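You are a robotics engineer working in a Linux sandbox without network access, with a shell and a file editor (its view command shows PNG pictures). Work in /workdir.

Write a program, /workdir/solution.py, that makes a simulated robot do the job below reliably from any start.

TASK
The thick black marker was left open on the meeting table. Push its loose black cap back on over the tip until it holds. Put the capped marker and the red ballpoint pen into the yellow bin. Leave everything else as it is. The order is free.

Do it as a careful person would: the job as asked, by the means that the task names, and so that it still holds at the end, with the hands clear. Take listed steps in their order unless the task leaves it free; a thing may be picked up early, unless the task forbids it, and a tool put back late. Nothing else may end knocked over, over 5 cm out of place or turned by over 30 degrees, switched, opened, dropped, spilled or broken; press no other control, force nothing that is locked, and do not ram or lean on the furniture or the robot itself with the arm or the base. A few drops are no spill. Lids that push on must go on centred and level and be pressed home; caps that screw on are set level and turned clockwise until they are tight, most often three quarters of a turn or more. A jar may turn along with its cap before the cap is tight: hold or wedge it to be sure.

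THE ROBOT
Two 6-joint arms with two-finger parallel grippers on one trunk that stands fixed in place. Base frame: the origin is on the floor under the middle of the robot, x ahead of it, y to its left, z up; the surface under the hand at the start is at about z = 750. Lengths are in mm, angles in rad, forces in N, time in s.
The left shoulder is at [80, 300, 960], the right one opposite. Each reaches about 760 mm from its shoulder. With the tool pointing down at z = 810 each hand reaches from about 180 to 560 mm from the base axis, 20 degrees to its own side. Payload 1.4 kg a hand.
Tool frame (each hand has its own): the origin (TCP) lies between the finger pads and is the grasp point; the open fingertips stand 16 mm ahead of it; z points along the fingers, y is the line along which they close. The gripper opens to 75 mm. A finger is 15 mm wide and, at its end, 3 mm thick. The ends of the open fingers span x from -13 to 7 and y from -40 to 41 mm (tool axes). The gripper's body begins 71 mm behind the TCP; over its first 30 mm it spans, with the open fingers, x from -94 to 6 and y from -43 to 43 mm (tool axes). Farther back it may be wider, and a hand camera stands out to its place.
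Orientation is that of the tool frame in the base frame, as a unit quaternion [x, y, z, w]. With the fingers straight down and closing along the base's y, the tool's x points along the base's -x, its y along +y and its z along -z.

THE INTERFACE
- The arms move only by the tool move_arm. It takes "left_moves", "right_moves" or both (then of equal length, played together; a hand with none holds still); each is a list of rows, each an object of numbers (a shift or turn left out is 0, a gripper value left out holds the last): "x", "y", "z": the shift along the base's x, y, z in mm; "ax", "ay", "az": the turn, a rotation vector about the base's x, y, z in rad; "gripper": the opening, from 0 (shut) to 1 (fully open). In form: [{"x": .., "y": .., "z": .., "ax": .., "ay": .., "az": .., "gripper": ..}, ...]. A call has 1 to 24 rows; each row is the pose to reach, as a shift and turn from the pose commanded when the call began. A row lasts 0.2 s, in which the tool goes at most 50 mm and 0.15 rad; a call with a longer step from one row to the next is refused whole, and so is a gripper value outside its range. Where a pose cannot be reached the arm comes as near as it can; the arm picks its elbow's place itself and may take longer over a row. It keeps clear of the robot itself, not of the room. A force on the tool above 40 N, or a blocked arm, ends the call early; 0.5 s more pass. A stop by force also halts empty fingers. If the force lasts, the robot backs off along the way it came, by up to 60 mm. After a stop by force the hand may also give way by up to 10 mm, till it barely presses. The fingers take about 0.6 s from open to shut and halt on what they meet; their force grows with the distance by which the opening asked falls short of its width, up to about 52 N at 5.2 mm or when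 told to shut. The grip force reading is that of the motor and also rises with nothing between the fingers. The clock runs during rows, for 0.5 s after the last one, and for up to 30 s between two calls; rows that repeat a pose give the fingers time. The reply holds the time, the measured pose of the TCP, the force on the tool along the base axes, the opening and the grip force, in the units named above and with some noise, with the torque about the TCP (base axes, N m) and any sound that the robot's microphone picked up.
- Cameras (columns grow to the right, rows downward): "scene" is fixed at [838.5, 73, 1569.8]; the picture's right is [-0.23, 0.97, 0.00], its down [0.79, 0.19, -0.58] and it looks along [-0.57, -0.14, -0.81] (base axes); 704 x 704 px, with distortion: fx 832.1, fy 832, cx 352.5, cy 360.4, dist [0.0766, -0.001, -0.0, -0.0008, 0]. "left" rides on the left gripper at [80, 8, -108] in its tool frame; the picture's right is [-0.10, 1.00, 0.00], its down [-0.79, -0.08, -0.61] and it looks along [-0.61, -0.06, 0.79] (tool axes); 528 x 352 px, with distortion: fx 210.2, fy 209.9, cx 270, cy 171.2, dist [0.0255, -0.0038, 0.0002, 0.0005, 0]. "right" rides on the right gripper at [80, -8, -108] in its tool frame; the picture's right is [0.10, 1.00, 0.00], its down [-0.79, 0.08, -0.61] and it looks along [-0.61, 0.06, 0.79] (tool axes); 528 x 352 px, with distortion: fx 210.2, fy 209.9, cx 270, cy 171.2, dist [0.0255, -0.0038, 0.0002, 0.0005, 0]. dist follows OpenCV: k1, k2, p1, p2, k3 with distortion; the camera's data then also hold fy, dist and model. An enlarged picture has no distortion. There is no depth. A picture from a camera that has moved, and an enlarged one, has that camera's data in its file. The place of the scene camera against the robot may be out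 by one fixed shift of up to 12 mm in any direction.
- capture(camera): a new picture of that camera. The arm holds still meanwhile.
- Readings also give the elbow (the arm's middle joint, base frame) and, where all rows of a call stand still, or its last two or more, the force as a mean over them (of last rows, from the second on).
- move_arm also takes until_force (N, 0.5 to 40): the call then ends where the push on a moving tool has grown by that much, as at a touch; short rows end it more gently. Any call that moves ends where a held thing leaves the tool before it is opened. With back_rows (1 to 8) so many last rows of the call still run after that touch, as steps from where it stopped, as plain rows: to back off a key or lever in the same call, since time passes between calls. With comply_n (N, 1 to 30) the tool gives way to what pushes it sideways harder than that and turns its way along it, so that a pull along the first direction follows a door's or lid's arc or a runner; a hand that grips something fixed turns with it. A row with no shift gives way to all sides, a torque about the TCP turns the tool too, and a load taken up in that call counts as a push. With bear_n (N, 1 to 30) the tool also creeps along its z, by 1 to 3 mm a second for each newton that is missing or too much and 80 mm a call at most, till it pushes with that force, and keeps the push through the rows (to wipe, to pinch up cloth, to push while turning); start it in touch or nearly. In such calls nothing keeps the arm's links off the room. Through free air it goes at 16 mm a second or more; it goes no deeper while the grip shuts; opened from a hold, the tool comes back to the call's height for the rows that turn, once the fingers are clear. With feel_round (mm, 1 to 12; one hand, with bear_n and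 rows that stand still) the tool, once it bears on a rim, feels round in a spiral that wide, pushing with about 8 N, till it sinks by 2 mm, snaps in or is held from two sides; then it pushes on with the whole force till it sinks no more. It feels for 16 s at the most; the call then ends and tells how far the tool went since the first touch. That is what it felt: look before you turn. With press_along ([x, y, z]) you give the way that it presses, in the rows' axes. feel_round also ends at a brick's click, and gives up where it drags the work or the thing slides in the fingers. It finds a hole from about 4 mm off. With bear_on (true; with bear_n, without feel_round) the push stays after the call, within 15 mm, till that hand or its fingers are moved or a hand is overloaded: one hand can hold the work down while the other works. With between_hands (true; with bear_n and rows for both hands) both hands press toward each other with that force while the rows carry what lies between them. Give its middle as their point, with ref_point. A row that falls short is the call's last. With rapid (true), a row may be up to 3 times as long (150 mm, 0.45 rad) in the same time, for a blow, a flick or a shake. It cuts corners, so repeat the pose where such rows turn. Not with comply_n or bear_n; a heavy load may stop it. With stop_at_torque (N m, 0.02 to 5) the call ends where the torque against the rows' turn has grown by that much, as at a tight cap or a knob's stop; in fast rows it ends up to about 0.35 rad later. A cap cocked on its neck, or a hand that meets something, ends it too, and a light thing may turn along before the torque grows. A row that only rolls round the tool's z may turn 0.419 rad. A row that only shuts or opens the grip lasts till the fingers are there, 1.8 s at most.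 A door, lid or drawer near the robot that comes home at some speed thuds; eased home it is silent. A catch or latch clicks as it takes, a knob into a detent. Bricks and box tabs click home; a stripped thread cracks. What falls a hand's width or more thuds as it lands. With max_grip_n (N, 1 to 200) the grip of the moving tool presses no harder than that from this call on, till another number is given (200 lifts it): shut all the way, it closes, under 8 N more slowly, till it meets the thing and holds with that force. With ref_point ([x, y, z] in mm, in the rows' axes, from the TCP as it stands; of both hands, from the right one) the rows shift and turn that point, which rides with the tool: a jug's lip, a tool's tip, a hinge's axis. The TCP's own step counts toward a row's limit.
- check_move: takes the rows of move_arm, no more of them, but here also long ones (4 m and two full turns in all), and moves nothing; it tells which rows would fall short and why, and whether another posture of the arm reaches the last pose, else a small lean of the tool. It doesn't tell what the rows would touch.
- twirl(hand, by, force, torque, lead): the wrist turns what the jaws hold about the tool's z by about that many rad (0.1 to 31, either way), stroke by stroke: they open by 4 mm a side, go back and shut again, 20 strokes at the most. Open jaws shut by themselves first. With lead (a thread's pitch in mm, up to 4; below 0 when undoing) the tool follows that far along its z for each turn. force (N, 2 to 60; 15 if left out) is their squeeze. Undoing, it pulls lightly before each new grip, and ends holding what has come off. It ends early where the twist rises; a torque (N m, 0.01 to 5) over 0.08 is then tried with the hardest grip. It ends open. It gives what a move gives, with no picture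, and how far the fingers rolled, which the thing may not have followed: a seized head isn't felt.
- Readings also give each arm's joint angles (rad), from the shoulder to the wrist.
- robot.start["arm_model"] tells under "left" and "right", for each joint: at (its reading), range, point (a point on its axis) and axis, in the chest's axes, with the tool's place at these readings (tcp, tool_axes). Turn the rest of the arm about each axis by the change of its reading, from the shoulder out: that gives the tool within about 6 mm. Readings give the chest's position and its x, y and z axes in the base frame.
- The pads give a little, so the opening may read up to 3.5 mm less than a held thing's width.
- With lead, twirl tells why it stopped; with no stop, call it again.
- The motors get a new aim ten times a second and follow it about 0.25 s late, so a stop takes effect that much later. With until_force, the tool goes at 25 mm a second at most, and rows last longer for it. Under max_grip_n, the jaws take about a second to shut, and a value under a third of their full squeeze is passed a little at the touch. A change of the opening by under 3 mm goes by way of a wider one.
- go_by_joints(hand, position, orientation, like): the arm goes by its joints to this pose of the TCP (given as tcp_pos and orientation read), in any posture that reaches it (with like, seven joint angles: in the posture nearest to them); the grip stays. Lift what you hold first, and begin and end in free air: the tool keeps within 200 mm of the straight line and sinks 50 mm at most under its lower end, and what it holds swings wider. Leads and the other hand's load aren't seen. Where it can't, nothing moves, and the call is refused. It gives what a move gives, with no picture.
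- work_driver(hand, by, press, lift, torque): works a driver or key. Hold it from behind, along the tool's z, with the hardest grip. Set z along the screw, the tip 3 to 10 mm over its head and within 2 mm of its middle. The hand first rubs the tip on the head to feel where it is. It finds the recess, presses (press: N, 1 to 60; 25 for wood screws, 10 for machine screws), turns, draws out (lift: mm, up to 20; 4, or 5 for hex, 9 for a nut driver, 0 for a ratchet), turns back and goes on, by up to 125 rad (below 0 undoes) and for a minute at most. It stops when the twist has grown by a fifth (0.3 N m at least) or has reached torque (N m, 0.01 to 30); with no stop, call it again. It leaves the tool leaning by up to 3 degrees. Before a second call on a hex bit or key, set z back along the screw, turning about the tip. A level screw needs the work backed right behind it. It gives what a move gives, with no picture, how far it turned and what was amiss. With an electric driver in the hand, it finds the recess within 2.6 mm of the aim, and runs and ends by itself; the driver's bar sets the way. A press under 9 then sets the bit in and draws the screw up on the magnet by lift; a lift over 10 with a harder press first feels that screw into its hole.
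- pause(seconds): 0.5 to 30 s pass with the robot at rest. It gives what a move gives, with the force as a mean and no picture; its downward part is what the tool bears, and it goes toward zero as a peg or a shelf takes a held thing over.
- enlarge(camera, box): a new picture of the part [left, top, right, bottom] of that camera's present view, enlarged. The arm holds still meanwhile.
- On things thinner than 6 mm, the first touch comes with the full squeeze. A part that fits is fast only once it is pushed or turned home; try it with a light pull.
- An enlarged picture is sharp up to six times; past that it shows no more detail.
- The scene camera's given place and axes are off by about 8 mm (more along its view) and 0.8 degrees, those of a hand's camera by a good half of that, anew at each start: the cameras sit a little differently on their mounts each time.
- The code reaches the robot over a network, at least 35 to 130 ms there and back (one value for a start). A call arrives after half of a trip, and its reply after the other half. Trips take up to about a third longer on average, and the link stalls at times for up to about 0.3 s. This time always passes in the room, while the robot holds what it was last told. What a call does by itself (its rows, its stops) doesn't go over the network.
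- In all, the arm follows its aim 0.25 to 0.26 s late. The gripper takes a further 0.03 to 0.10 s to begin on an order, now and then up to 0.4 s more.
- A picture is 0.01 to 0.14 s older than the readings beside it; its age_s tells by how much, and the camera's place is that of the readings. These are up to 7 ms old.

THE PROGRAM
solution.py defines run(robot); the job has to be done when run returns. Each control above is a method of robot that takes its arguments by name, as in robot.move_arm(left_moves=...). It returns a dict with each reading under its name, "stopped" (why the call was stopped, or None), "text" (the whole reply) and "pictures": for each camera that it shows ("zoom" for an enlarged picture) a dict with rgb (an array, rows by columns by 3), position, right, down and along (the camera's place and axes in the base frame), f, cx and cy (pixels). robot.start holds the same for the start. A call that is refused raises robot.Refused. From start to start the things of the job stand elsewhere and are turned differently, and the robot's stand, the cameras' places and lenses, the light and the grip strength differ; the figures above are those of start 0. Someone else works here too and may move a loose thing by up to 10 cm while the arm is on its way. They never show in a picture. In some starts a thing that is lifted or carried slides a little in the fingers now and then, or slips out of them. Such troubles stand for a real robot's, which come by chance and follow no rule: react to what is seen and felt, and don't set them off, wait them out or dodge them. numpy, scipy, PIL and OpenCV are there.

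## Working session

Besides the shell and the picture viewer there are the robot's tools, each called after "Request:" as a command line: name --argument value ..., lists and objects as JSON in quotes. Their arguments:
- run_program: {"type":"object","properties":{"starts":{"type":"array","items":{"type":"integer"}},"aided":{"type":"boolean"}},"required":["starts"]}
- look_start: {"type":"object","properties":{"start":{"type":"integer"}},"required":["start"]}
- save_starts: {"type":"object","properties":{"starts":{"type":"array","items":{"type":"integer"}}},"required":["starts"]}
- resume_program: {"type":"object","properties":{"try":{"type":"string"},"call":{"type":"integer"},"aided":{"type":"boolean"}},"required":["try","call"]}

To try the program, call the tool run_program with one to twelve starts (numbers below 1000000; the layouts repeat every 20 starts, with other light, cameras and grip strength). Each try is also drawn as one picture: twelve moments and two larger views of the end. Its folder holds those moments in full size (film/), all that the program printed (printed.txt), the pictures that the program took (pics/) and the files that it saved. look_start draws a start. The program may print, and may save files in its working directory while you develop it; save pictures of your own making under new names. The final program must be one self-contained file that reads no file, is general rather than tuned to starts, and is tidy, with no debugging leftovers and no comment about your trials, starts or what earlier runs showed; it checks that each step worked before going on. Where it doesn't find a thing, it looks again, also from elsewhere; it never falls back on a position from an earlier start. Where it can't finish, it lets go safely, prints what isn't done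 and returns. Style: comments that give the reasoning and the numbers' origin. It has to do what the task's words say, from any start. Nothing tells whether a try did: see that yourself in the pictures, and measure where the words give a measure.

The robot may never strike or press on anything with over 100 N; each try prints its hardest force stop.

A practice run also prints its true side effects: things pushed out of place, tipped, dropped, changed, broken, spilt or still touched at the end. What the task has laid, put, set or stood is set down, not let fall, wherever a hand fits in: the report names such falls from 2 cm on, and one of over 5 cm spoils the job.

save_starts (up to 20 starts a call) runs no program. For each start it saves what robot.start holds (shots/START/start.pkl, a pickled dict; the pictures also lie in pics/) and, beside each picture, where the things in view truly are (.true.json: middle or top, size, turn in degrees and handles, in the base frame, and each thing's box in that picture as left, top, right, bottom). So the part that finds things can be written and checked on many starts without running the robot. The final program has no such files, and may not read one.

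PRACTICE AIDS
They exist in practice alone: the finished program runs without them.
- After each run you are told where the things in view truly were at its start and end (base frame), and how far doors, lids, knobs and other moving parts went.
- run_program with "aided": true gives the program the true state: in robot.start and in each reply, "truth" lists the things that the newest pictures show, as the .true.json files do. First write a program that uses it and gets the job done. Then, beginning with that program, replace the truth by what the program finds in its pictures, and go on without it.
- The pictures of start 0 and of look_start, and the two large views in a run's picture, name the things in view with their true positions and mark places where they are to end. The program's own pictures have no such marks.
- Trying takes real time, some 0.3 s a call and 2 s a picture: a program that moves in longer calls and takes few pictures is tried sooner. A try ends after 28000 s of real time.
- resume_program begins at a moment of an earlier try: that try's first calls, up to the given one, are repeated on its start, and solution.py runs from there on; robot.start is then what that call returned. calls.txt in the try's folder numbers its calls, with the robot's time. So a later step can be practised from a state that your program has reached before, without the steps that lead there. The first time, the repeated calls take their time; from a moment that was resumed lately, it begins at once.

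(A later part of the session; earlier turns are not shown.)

Request:
run_program --starts '[194,195,196,198,199,200,201,202,217,237,257,277]'

```text
start 194: the program ran to its end; ended at 310 s after 183 calls; force stops 0; side effects: none; picture: runs/037_start194/film.png
truly, at the start (base frame, mm): permanent marker middle [319.0, 102.0, 758.0], turned -97.0 degrees; parts bin middle [564.0, -99.0, 805.0], turned 6.0 degrees; ballpoint pen middle [374.0, -237.0, 755.0], turned -70.0 degrees; red pen button middle [308.0, -262.0, 755.0], slid to -0.0 (shut 0.0, open 5.0); pencil middle [460.0, 169.0, 754.0], turned -85.0 degrees; marker cap middle [301.0, -100.0, 771.0], turned -90.0 degrees; ballpoint pen middle [570.0, 595.0, 755.0], turned 169.0 degrees; cable box lid middle [706.0, -100.0, 748.0], turned to -0.0 degrees (shut 0.0, open 105.0); ballpoint pen middle [657.0, 618.0, 755.0], turned 26.0 degrees; clear pen button middle [584.0, 665.0, 755.0], slid to -0.0 (shut 0.0, open 5.0)
truly, at the end (base frame, mm): permanent marker middle [497.0, -81.0, 765.0], turned -84.0 degrees; parts bin middle [500.0, -46.0, 805.0], turned 4.0 degrees; ballpoint pen middle [501.0, -22.0, 761.0], turned -86.0 degrees; pencil middle [460.0, 169.0, 754.0], turned -85.0 degrees; marker cap middle [552.0, -76.0, 764.0], turned -84.0 degrees; red pen button middle [431.0, -29.0, 761.0], slid to -0.0 (shut 0.0, open 5.0); cable box lid middle [706.0, -100.0, 748.0], turned to -0.0 degrees (shut 0.0, open 105.0)
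truly, parts that move: red pen button slides from 0 (shut) to 5 (open) mm: -0 at the start, -0 to -0 on the way, -0 at the end; cable box lid turns from 0 (shut) to 105 (open) degrees: -0 at the start, -0 to -0 on the way, -0 at the end; clear pen button slides from 0 (shut) to 5 (open) mm: -0 at the start, -0 to -0 on the way, -0 at the end
Setback: the bin is not where it seemed to be.

start 195: the program ran to its end; ended at 385 s after 212 calls; force stops 0; side effects: none; picture: runs/037_start195/film.png
truly, at the start (base frame, mm): permanent marker middle [319.0, 102.0, 758.0], turned -97.0 degrees; parts bin middle [546.0, -59.0, 805.0], turned 23.0 degrees; ballpoint pen middle [374.0, -237.0, 755.0], turned -70.0 degrees; red pen button middle [308.0, -262.0, 755.0], slid to -0.0 (shut 0.0, open 5.0); pencil middle [460.0, 169.0, 754.0], turned -85.0 degrees; marker cap middle [301.0, -100.0, 771.0], turned -90.0 degrees; ballpoint pen middle [570.0, 595.0, 755.0], turned 169.0 degrees; cable box lid middle [706.0, -100.0, 748.0], turned to -0.0 degrees (shut 0.0, open 105.0); clear pen button middle [584.0, 665.0, 755.0], slid to -0.0 (shut 0.0, open 5.0); ballpoint pen middle [657.0, 618.0, 755.0], turned 26.0 degrees
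truly, at the end (base frame, mm): permanent marker middle [533.0, -36.0, 765.0], turned -69.0 degrees; parts bin middle [526.0, -2.0, 805.0], turned 23.0 degrees; ballpoint pen middle [521.0, 31.0, 761.0], turned -79.0 degrees; pencil middle [460.0, 169.0, 754.0], turned -85.0 degrees; red pen button middle [452.0, 16.0, 761.0], slid to -0.0 (shut 0.0, open 5.0); marker cap middle [584.0, -16.0, 764.0], turned -69.0 degrees; cable box lid middle [706.0, -100.0, 748.0], turned to -0.0 degrees (shut 0.0, open 105.0)
truly, parts that move: red pen button slides from 0 (shut) to 5 (open) mm: -0 at the start, -0 to -0 on the way, -0 at the end; cable box lid turns from 0 (shut) to 105 (open) degrees: -0 at the start, -0 to -0 on the way, -0 at the end; clear pen button slides from 0 (shut) to 5 (open) mm: -0 at the start, -0 to -0 on the way, -0 at the end
Setback: the bin is no longer where it was.

start 196: the program ran to its end; ended at 287 s after 174 calls; force stops 0; side effects: none; picture: runs/037_start196/film.png
truly, at the start (base frame, mm): permanent marker middle [419.0, 102.0, 758.0], turned -97.0 degrees; parts bin middle [576.0, -56.0, 805.0], turned -85.0 degrees; ballpoint pen middle [474.0, -237.0, 755.0], turned -70.0 degrees; red pen button middle [408.0, -262.0, 755.0], slid to -0.0 (shut 0.0, open 5.0); marker cap middle [401.0, -100.0, 771.0], turned -90.0 degrees; pencil middle [560.0, 169.0, 754.0], turned -85.0 degrees; ballpoint pen middle [670.0, 595.0, 755.0], turned 169.0 degrees
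truly, at the end (base frame, mm): permanent marker middle [590.0, -51.0, 765.0], turned -174.0 degrees; parts bin middle [570.0, -56.0, 805.0], turned -86.0 degrees; ballpoint pen middle [608.0, -46.0, 761.0], turned 7.0 degrees; pencil middle [560.0, 169.0, 754.0], turned -85.0 degrees; marker cap middle [594.0, -106.0, 764.0], turned -174.0 degrees; red pen button middle [618.0, -116.0, 761.0], slid to -0.0 (shut 0.0, open 5.0)
truly, parts that move: red pen button slides from 0 (shut) to 5 (open) mm: -0 at the start, -0 to -0 on the way, -0 at the end; cable box lid turns from 0 (shut) to 105 (open) degrees: -0 at the start, -0 to -0 on the way, -0 at the end

start 198: the program ran to its end; ended at 285 s after 172 calls; force stops 0; side effects: none; picture: runs/037_start198/film.png
truly, at the start (base frame, mm): permanent marker middle [319.0, 102.0, 758.0], turned -97.0 degrees; parts bin middle [558.0, -50.0, 805.0], turned 8.0 degrees; ballpoint pen middle [374.0, -237.0, 755.0], turned -70.0 degrees; red pen button middle [308.0, -262.0, 755.0], slid to -0.0 (shut 0.0, open 5.0); pencil middle [460.0, 169.0, 754.0], turned -85.0 degrees; marker cap middle [301.0, -100.0, 771.0], turned -90.0 degrees; ballpoint pen middle [570.0, 595.0, 755.0], turned 169.0 degrees; cable box lid middle [706.0, -100.0, 748.0], turned to -0.0 degrees (shut 0.0, open 105.0); clear pen button middle [584.0, 665.0, 755.0], slid to -0.0 (shut 0.0, open 5.0); ballpoint pen middle [657.0, 618.0, 755.0], turned 26.0 degrees
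truly, at the end (base frame, mm): permanent marker middle [555.0, -29.0, 767.0], turned -81.0 degrees; parts bin middle [559.0, -51.0, 805.0], turned 9.0 degrees; ballpoint pen middle [566.0, -9.0, 761.0], turned -95.0 degrees; pencil middle [460.0, 169.0, 754.0], turned -85.0 degrees; red pen button middle [495.0, -5.0, 761.0], slid to -0.0 (shut 0.0, open 5.0); marker cap middle [610.0, -32.0, 767.0], turned -93.0 degrees; cable box lid middle [706.0, -100.0, 748.0], turned to -0.0 degrees (shut 0.0, open 105.0)
truly, parts that move: red pen button slides from 0 (shut) to 5 (open) mm: -0 at the start, -0 to -0 on the way, -0 at the end; cable box lid turns from 0 (shut) to 105 (open) degrees: -0 at the start, -0 to -0 on the way, -0 at the end; clear pen button slides from 0 (shut) to 5 (open) mm: -0 at the start, -0 to -0 on the way, -0 at the end

start 199: the program ran to its end; ended at 246 s after 159 calls; force stops 0; side effects: none; picture: runs/037_start199/film.png
truly, at the start (base frame, mm): permanent marker middle [319.0, 202.0, 758.0], turned -97.0 degrees; parts bin middle [492.0, 53.0, 805.0], turned -86.0 degrees; ballpoint pen middle [374.0, -137.0, 755.0], turned -70.0 degrees; pencil middle [460.0, 269.0, 754.0], turned -85.0 degrees; red pen button middle [308.0, -162.0, 755.0], slid to -0.0 (shut 0.0, open 5.0); marker cap middle [301.0, 0.0, 771.0], turned -90.0 degrees; cable box lid middle [706.0, 0.0, 748.0], turned to -0.0 degrees (shut 0.0, open 105.0)
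truly, at the end (base frame, mm): permanent marker middle [554.0, 48.0, 765.0], turned -176.0 degrees; parts bin middle [491.0, 53.0, 805.0], turned -86.0 degrees; ballpoint pen middle [525.0, 63.0, 762.0], turned 179.0 degrees; pencil middle [460.0, 269.0, 754.0], turned -85.0 degrees; marker cap middle [550.0, 103.0, 766.0], turned -176.0 degrees; red pen button middle [524.0, -7.0, 761.0], slid to -0.0 (shut 0.0, open 5.0); usb charger middle [704.0, 55.0, 685.0], turned -90.0 degrees; cable box lid middle [706.0, 0.0, 748.0], turned to -0.0 degrees (shut 0.0, open 105.0)
truly, parts that move: red pen button slides from 0 (shut) to 5 (open) mm: -0 at the start, -0 to -0 on the way, -0 at the end; cable box lid turns from 0 (shut) to 105 (open) degrees: -0 at the start, -0 to -0 on the way, -0 at the end

start 200: the program ran to its end; ended at 291 s after 170 calls; force stops 0; side effects: none; picture: runs/037_start200/film.png
truly, at the start (base frame, mm): permanent marker middle [369.0, 152.0, 758.0], turned -97.0 degrees; parts bin middle [564.0, 4.0, 805.0], turned -98.0 degrees; ballpoint pen middle [424.0, -187.0, 755.0], turned -70.0 degrees; red pen button middle [358.0, -212.0, 755.0], slid to -0.0 (shut 0.0, open 5.0); pencil middle [510.0, 219.0, 754.0], turned -85.0 degrees; marker cap middle [351.0, -50.0, 771.0], turned -90.0 degrees; ballpoint pen middle [620.0, 645.0, 755.0], turned 169.0 degrees
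truly, at the end (base frame, mm): permanent marker middle [586.0, 12.0, 765.0], turned -10.0 degrees; parts bin middle [563.0, 5.0, 805.0], turned -98.0 degrees; ballpoint pen middle [599.0, 10.0, 761.0], turned -10.0 degrees; pencil middle [510.0, 219.0, 754.0], turned -85.0 degrees; red pen button middle [588.0, -60.0, 761.0], slid to -0.0 (shut 0.0, open 5.0); marker cap middle [577.0, -42.0, 765.0], turned -10.0 degrees
truly, parts that move: red pen button slides from 0 (shut) to 5 (open) mm: -0 at the start, -0 to -0 on the way, -0 at the end; cable box lid turns from 0 (shut) to 105 (open) degrees: -0 at the start, -0 to -0 on the way, -0 at the end

start 201: the program ran to its end; ended at 312 s after 181 calls; force stops 0; side effects: none; picture: runs/037_start201/film.png
truly, at the start (base frame, mm): permanent marker middle [369.0, 152.0, 758.0], turned -97.0 degrees; parts bin middle [601.0, -35.0, 805.0], turned 9.0 degrees; ballpoint pen middle [424.0, -187.0, 755.0], turned -70.0 degrees; red pen button middle [358.0, -212.0, 755.0], slid to -0.0 (shut 0.0, open 5.0); pencil middle [510.0, 219.0, 754.0], turned -85.0 degrees; marker cap middle [351.0, -50.0, 771.0], turned -90.0 degrees; ballpoint pen middle [620.0, 645.0, 755.0], turned 169.0 degrees
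truly, at the end (base frame, mm): permanent marker middle [600.0, 9.0, 773.0], turned -84.0 degrees; parts bin middle [600.0, -30.0, 805.0], turned 9.0 degrees; ballpoint pen middle [609.0, -4.0, 761.0], turned -34.0 degrees; pencil middle [510.0, 219.0, 754.0], turned -85.0 degrees; red pen button middle [571.0, -63.0, 761.0], slid to -0.0 (shut 0.0, open 5.0); marker cap middle [653.0, 18.0, 780.0], turned 119.0 degrees
truly, parts that move: red pen button slides from 0 (shut) to 5 (open) mm: -0 at the start, -0 to -0 on the way, -0 at the end; cable box lid turns from 0 (shut) to 105 (open) degrees: -0 at the start, -0 to -0 on the way, -0 at the end

start 202: the program ran to its end; ended at 316 s after 180 calls; force stops 0; side effects: none; picture: runs/037_start202/film.png
truly, at the start (base frame, mm): permanent marker middle [319.0, 102.0, 758.0], turned -97.0 degrees; parts bin middle [567.0, -110.0, 805.0], turned 88.0 degrees; ballpoint pen middle [374.0, -237.0, 755.0], turned -70.0 degrees; red pen button middle [308.0, -262.0, 755.0], slid to -0.0 (shut 0.0, open 5.0); pencil middle [460.0, 169.0, 754.0], turned -85.0 degrees; marker cap middle [301.0, -100.0, 771.0], turned -90.0 degrees; ballpoint pen middle [570.0, 595.0, 755.0], turned 169.0 degrees; cable box lid middle [706.0, -100.0, 748.0], turned to -0.0 degrees (shut 0.0, open 105.0); ballpoint pen middle [657.0, 618.0, 755.0], turned 26.0 degrees; clear pen button middle [584.0, 665.0, 755.0], slid to -0.0 (shut 0.0, open 5.0)
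truly, at the end (base frame, mm): permanent marker middle [599.0, -124.0, 765.0], turned 175.0 degrees; parts bin middle [568.0, -110.0, 805.0], turned 88.0 degrees; ballpoint pen middle [626.0, -110.0, 761.0], turned -6.0 degrees; pencil middle [460.0, 169.0, 754.0], turned -85.0 degrees; red pen button middle [617.0, -180.0, 761.0], slid to -0.0 (shut 0.0, open 5.0); marker cap middle [602.0, -70.0, 764.0], turned -5.0 degrees; ballpoint pen middle [570.0, 595.0, 755.0], turned 169.0 degrees; cable box lid middle [706.0, -100.0, 748.0], turned to -0.0 degrees (shut 0.0, open 105.0)
truly, parts that move: red pen button slides from 0 (shut) to 5 (open) mm: -0 at the start, -0 to -0 on the way, -0 at the end; cable box lid turns from 0 (shut) to 105 (open) degrees: -0 at the start, -0 to -0 on the way, -0 at the end; clear pen button slides from 0 (shut) to 5 (open) mm: -0 at the start, -0 to -0 on the way, -0 at the end

start 217: the program ran to its end; ended at 290 s after 170 calls; force stops 0; side effects: none; picture: runs/037_start217/film.png
truly, at the start (base frame, mm): permanent marker middle [319.0, 202.0, 758.0], turned -97.0 degrees; parts bin middle [509.0, 26.0, 805.0], turned -174.0 degrees; ballpoint pen middle [374.0, -137.0, 755.0], turned -70.0 degrees; pencil middle [460.0, 269.0, 754.0], turned -85.0 degrees; red pen button middle [308.0, -162.0, 755.0], slid to -0.0 (shut 0.0, open 5.0); marker cap middle [301.0, 0.0, 771.0], turned -90.0 degrees; cable box lid middle [706.0, 0.0, 748.0], turned to -0.0 degrees (shut 0.0, open 105.0)
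truly, at the end (base frame, mm): permanent marker middle [513.0, -1.0, 765.0], turned 101.0 degrees; parts bin middle [509.0, 26.0, 805.0], turned -174.0 degrees; ballpoint pen middle [510.0, 58.0, 761.0], turned -76.0 degrees; pencil middle [460.0, 269.0, 754.0], turned -85.0 degrees; red pen button middle [442.0, 40.0, 761.0], slid to -0.0 (shut 0.0, open 5.0); marker cap middle [566.0, 10.0, 764.0], turned -79.0 degrees; usb charger middle [704.0, 55.0, 685.0], turned -90.0 degrees; cable box lid middle [706.0, 0.0, 748.0], turned to -0.0 degrees (shut 0.0, open 105.0)
truly, parts that move: red pen button slides from 0 (shut) to 5 (open) mm: -0 at the start, -0 to -0 on the way, -0 at the end; cable box lid turns from 0 (shut) to 105 (open) degrees: -0 at the start, -0 to -0 on the way, -0 at the end

start 237: the program ran to its end; ended at 326 s after 198 calls; force stops 0; side effects: none; picture: runs/037_start237/film.png
truly, at the start (base frame, mm): permanent marker middle [319.0, 202.0, 758.0], turned -97.0 degrees; parts bin middle [509.0, 26.0, 805.0], turned -174.0 degrees; ballpoint pen middle [374.0, -137.0, 755.0], turned -70.0 degrees; pencil middle [460.0, 269.0, 754.0], turned -85.0 degrees; red pen button middle [308.0, -162.0, 755.0], slid to -0.0 (shut 0.0, open 5.0); marker cap middle [301.0, 0.0, 771.0], turned -90.0 degrees; cable box lid middle [706.0, 0.0, 748.0], turned to -0.0 degrees (shut 0.0, open 105.0)
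truly, at the end (base frame, mm): permanent marker middle [513.0, -8.0, 764.0], turned 96.0 degrees; parts bin middle [510.0, 26.0, 805.0], turned -174.0 degrees; ballpoint pen middle [509.0, 55.0, 761.0], turned -75.0 degrees; pencil middle [460.0, 269.0, 754.0], turned -85.0 degrees; red pen button middle [441.0, 36.0, 761.0], slid to -0.0 (shut 0.0, open 5.0); marker cap middle [567.0, -1.0, 765.0], turned 96.0 degrees; usb charger middle [704.0, 55.0, 685.0], turned -90.0 degrees
truly, parts that move: red pen button slides from 0 (shut) to 5 (open) mm: -0 at the start, -0 to -0 on the way, -0 at the end; cable box lid turns from 0 (shut) to 105 (open) degrees: -0 at the start, -0 to -0 on the way, -0 at the end

start 257: the program ran to its end; ended at 281 s after 169 calls; force stops 0; side effects: none; picture: runs/037_start257/film.png
truly, at the start (base frame, mm): permanent marker middle [319.0, 202.0, 758.0], turned -97.0 degrees; parts bin middle [509.0, 26.0, 805.0], turned -174.0 degrees; ballpoint pen middle [374.0, -137.0, 755.0], turned -70.0 degrees; pencil middle [460.0, 269.0, 754.0], turned -85.0 degrees; red pen button middle [308.0, -162.0, 755.0], slid to -0.0 (shut 0.0, open 5.0); marker cap middle [301.0, 0.0, 771.0], turned -90.0 degrees; cable box lid middle [706.0, 0.0, 748.0], turned to -0.0 degrees (shut 0.0, open 105.0)
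truly, at the end (base frame, mm): permanent marker middle [519.0, -27.0, 765.0], turned -85.0 degrees; parts bin middle [512.0, 29.0, 805.0], turned -174.0 degrees; ballpoint pen middle [517.0, 4.0, 761.0], turned -95.0 degrees; pencil middle [460.0, 269.0, 754.0], turned -85.0 degrees; red pen button middle [447.0, 8.0, 761.0], slid to -0.0 (shut 0.0, open 5.0); marker cap middle [573.0, -23.0, 766.0], turned 95.0 degrees; usb charger middle [704.0, 55.0, 685.0], turned -90.0 degrees; cable box lid middle [706.0, 0.0, 748.0], turned to -0.0 degrees (shut 0.0, open 105.0)
truly, parts that move: red pen button slides from 0 (shut) to 5 (open) mm: -0 at the start, -0 to -0 on the way, -0 at the end; cable box lid turns from 0 (shut) to 105 (open) degrees: -0 at the start, -0 to -0 on the way, -0 at the end

start 277: the program ran to its end; ended at 306 s after 181 calls; force stops 0; side effects: none; picture: runs/037_start277/film.png
truly, at the start (base frame, mm): permanent marker middle [319.0, 202.0, 758.0], turned -97.0 degrees; parts bin middle [509.0, 26.0, 805.0], turned -174.0 degrees; ballpoint pen middle [374.0, -137.0, 755.0], turned -70.0 degrees; pencil middle [460.0, 269.0, 754.0], turned -85.0 degrees; red pen button middle [308.0, -162.0, 755.0], slid to -0.0 (shut 0.0, open 5.0); marker cap middle [301.0, 0.0, 771.0], turned -90.0 degrees; cable box lid middle [706.0, 0.0, 748.0], turned to -0.0 degrees (shut 0.0, open 105.0)
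truly, at the end (base frame, mm): permanent marker middle [517.0, -4.0, 765.0], turned 102.0 degrees; parts bin middle [510.0, 22.0, 805.0], turned -174.0 degrees; ballpoint pen middle [512.0, 57.0, 761.0], turned -69.0 degrees; pencil middle [460.0, 269.0, 754.0], turned -85.0 degrees; red pen button middle [447.0, 30.0, 761.0], slid to -0.0 (shut 0.0, open 5.0); marker cap middle [570.0, 9.0, 764.0], turned -78.0 degrees; usb charger middle [704.0, 55.0, 685.0], turned -90.0 degrees; cable box lid middle [706.0, 0.0, 748.0], turned to -0.0 degrees (shut 0.0, open 105.0)
truly, parts that move: red pen button slides from 0 (shut) to 5 (open) mm: -0 at the start, -0 to -0 on the way, -0 at the end; cable box lid turns from 0 (shut) to 105 (open) degrees: -0 at the start, -0 to -0 on the way, -0 at the end
```

```bash
cd /workdir && wc -l solution.py && python dev/lint.py; ls runs | tail -15; md5sum solution.py
```

```text
1942 solution.py
unused def run
036_start192
036_start193
036_start197
037_start194
037_start195
037_start196
037_start198
037_start199
037_start200
037_start201
037_start202
037_start217
037_start237
037_start257
037_start277
85e82910d309c1aa8c47877453610dcb  solution.py
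```

View /workdir/runs/037_start201/film.png

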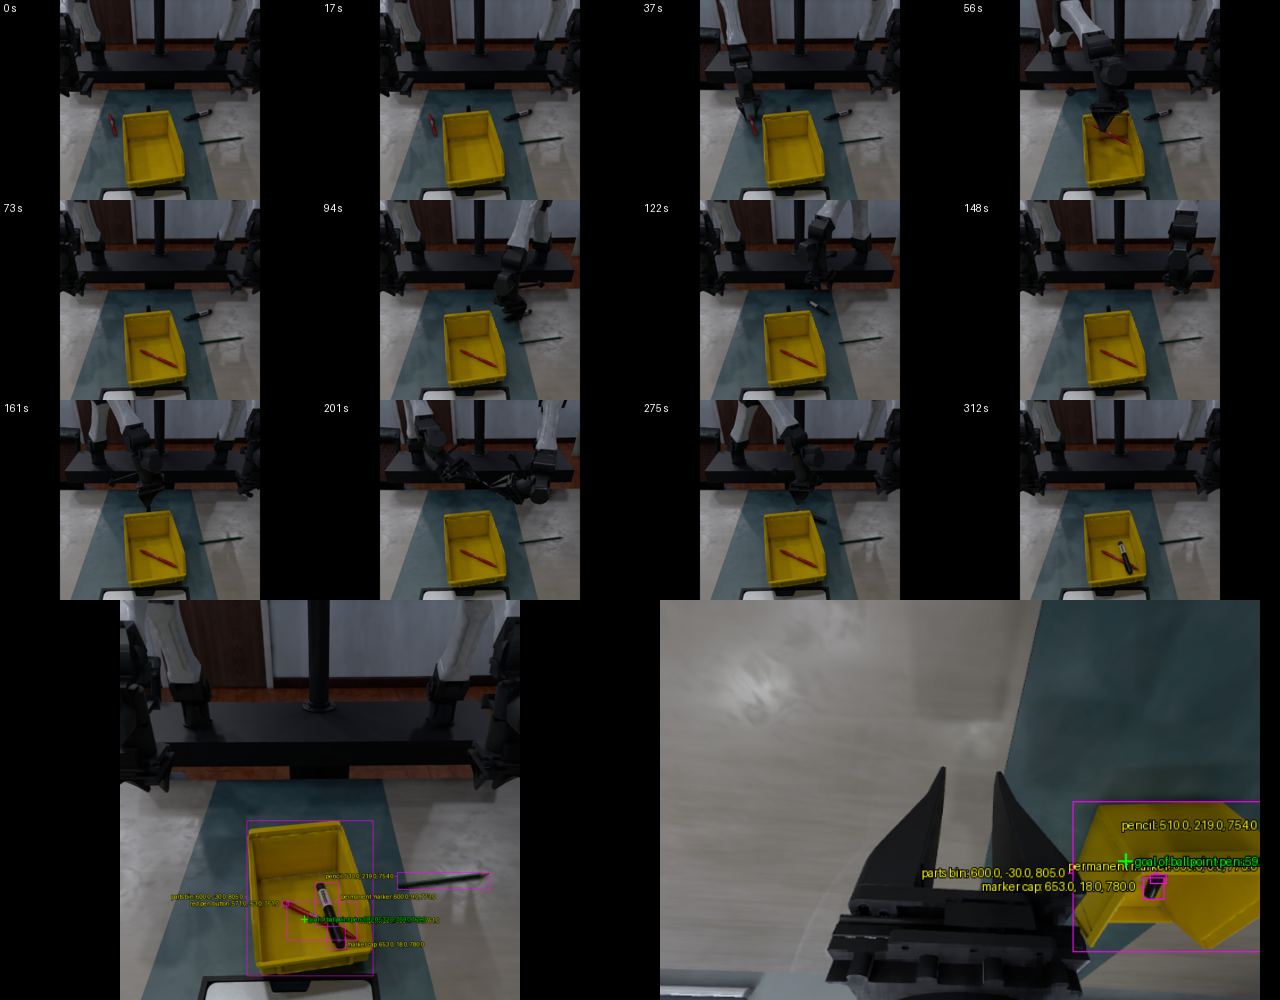

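View /workdir/runs/037_start194/film.png

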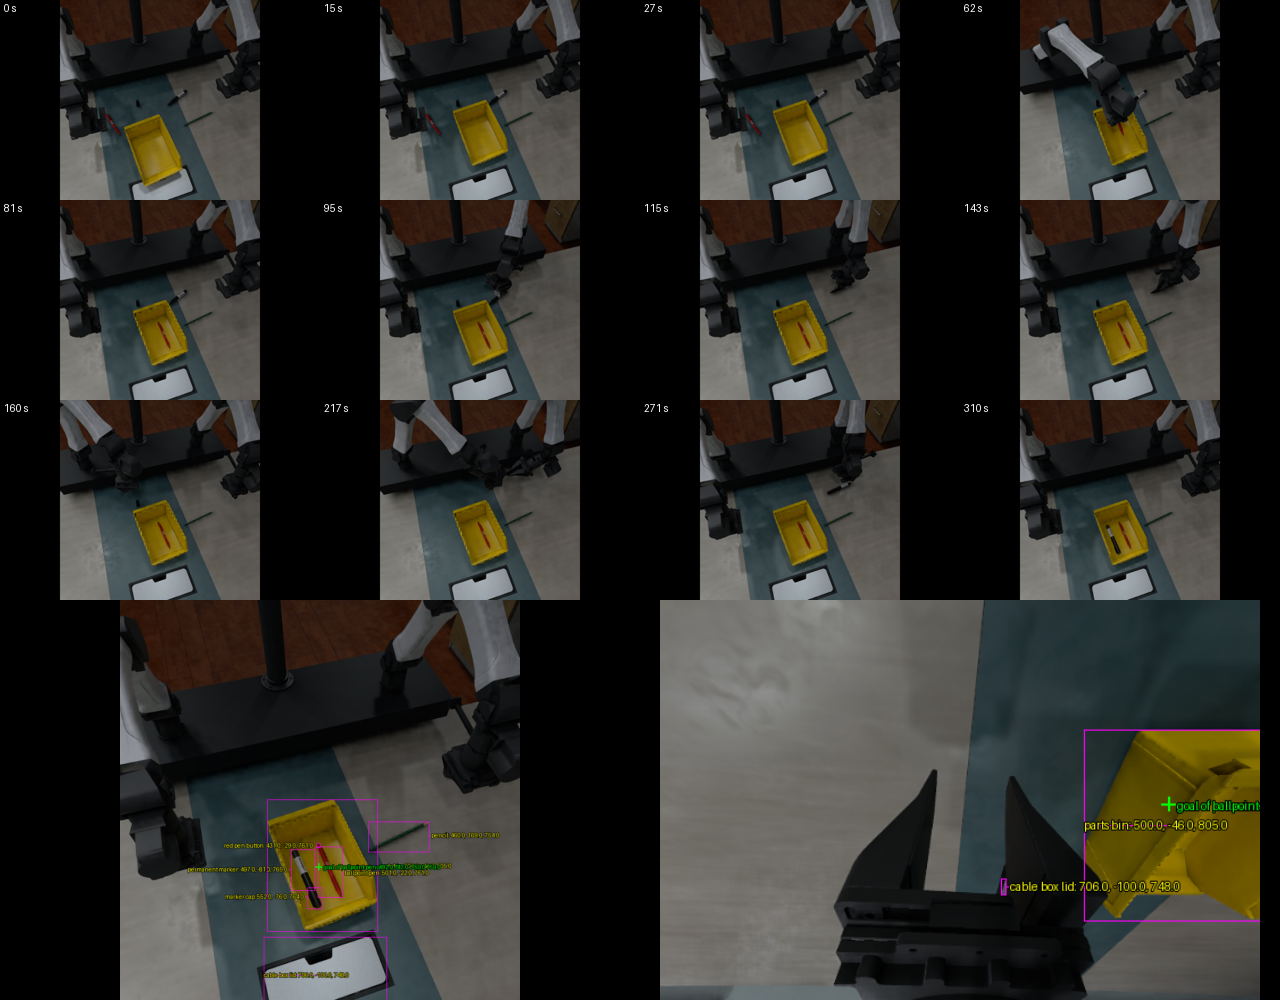

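View /workdir/runs/037_start195/film.png

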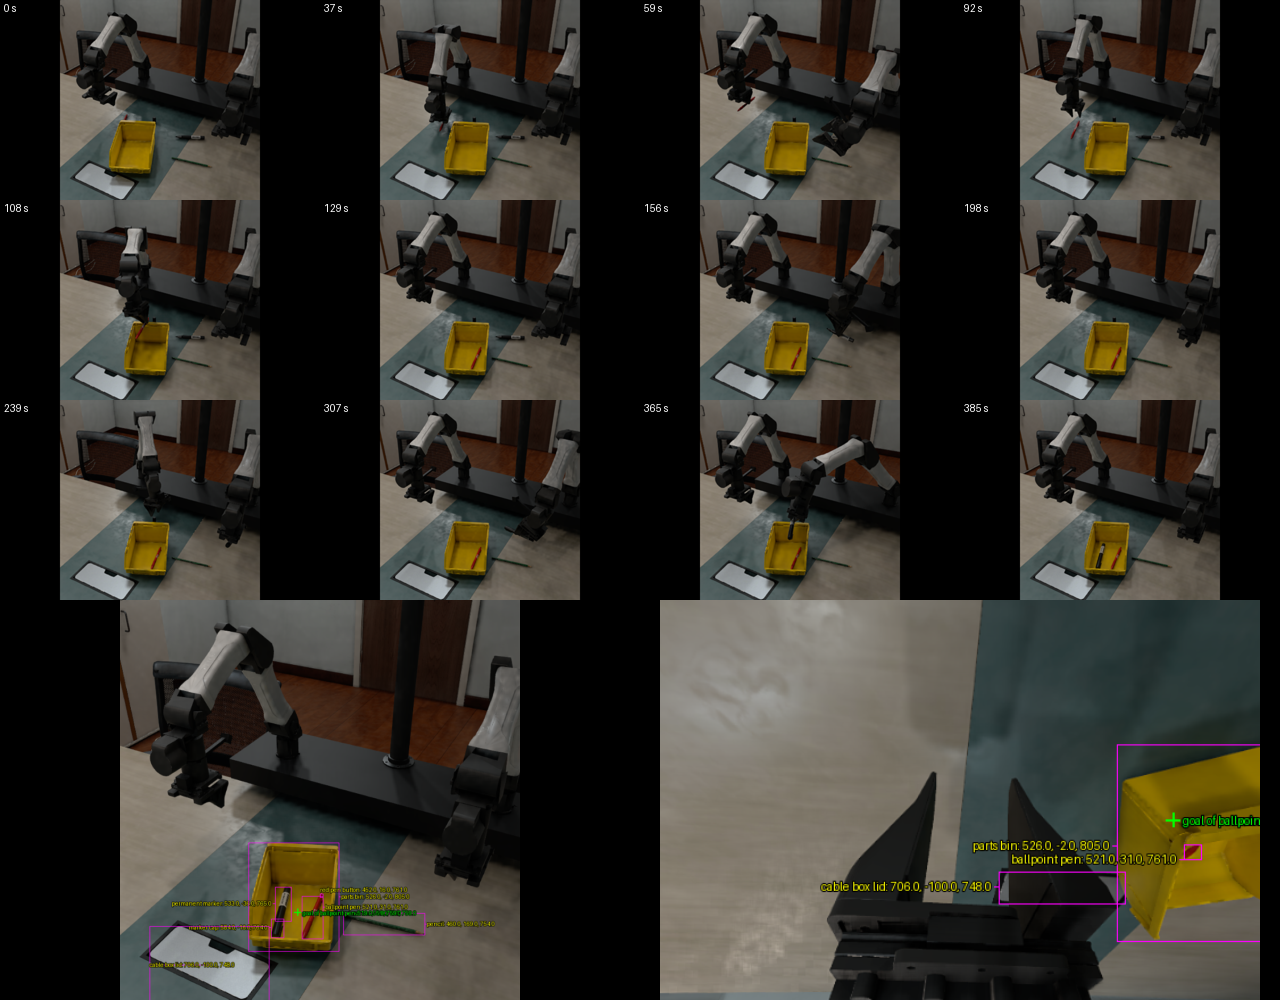

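```bash
cd /workdir && for d in runs/037_*; do echo "== $d"; cat $d/printed.txt; done; ls runs/037_start194; grep -n "open(\|truth\|import " solution.py | head -20
```

```text
== runs/037_start194
Setback: the bin is not where it seemed to be.
== runs/037_start195
Setback: the bin is no longer where it was.
== runs/037_start196
== runs/037_start198
== runs/037_start199
== runs/037_start200
== runs/037_start201
== runs/037_start202
== runs/037_start217
== runs/037_start237
== runs/037_start257
== runs/037_start277
calls.txt
film
film.png
pics
printed.txt
solution.py
10:import collections
11:import itertools
13:import cv2
14:import numpy as np
15:from scipy.spatial.distance import cdist
16:from scipy.spatial.transform import Rotation
```

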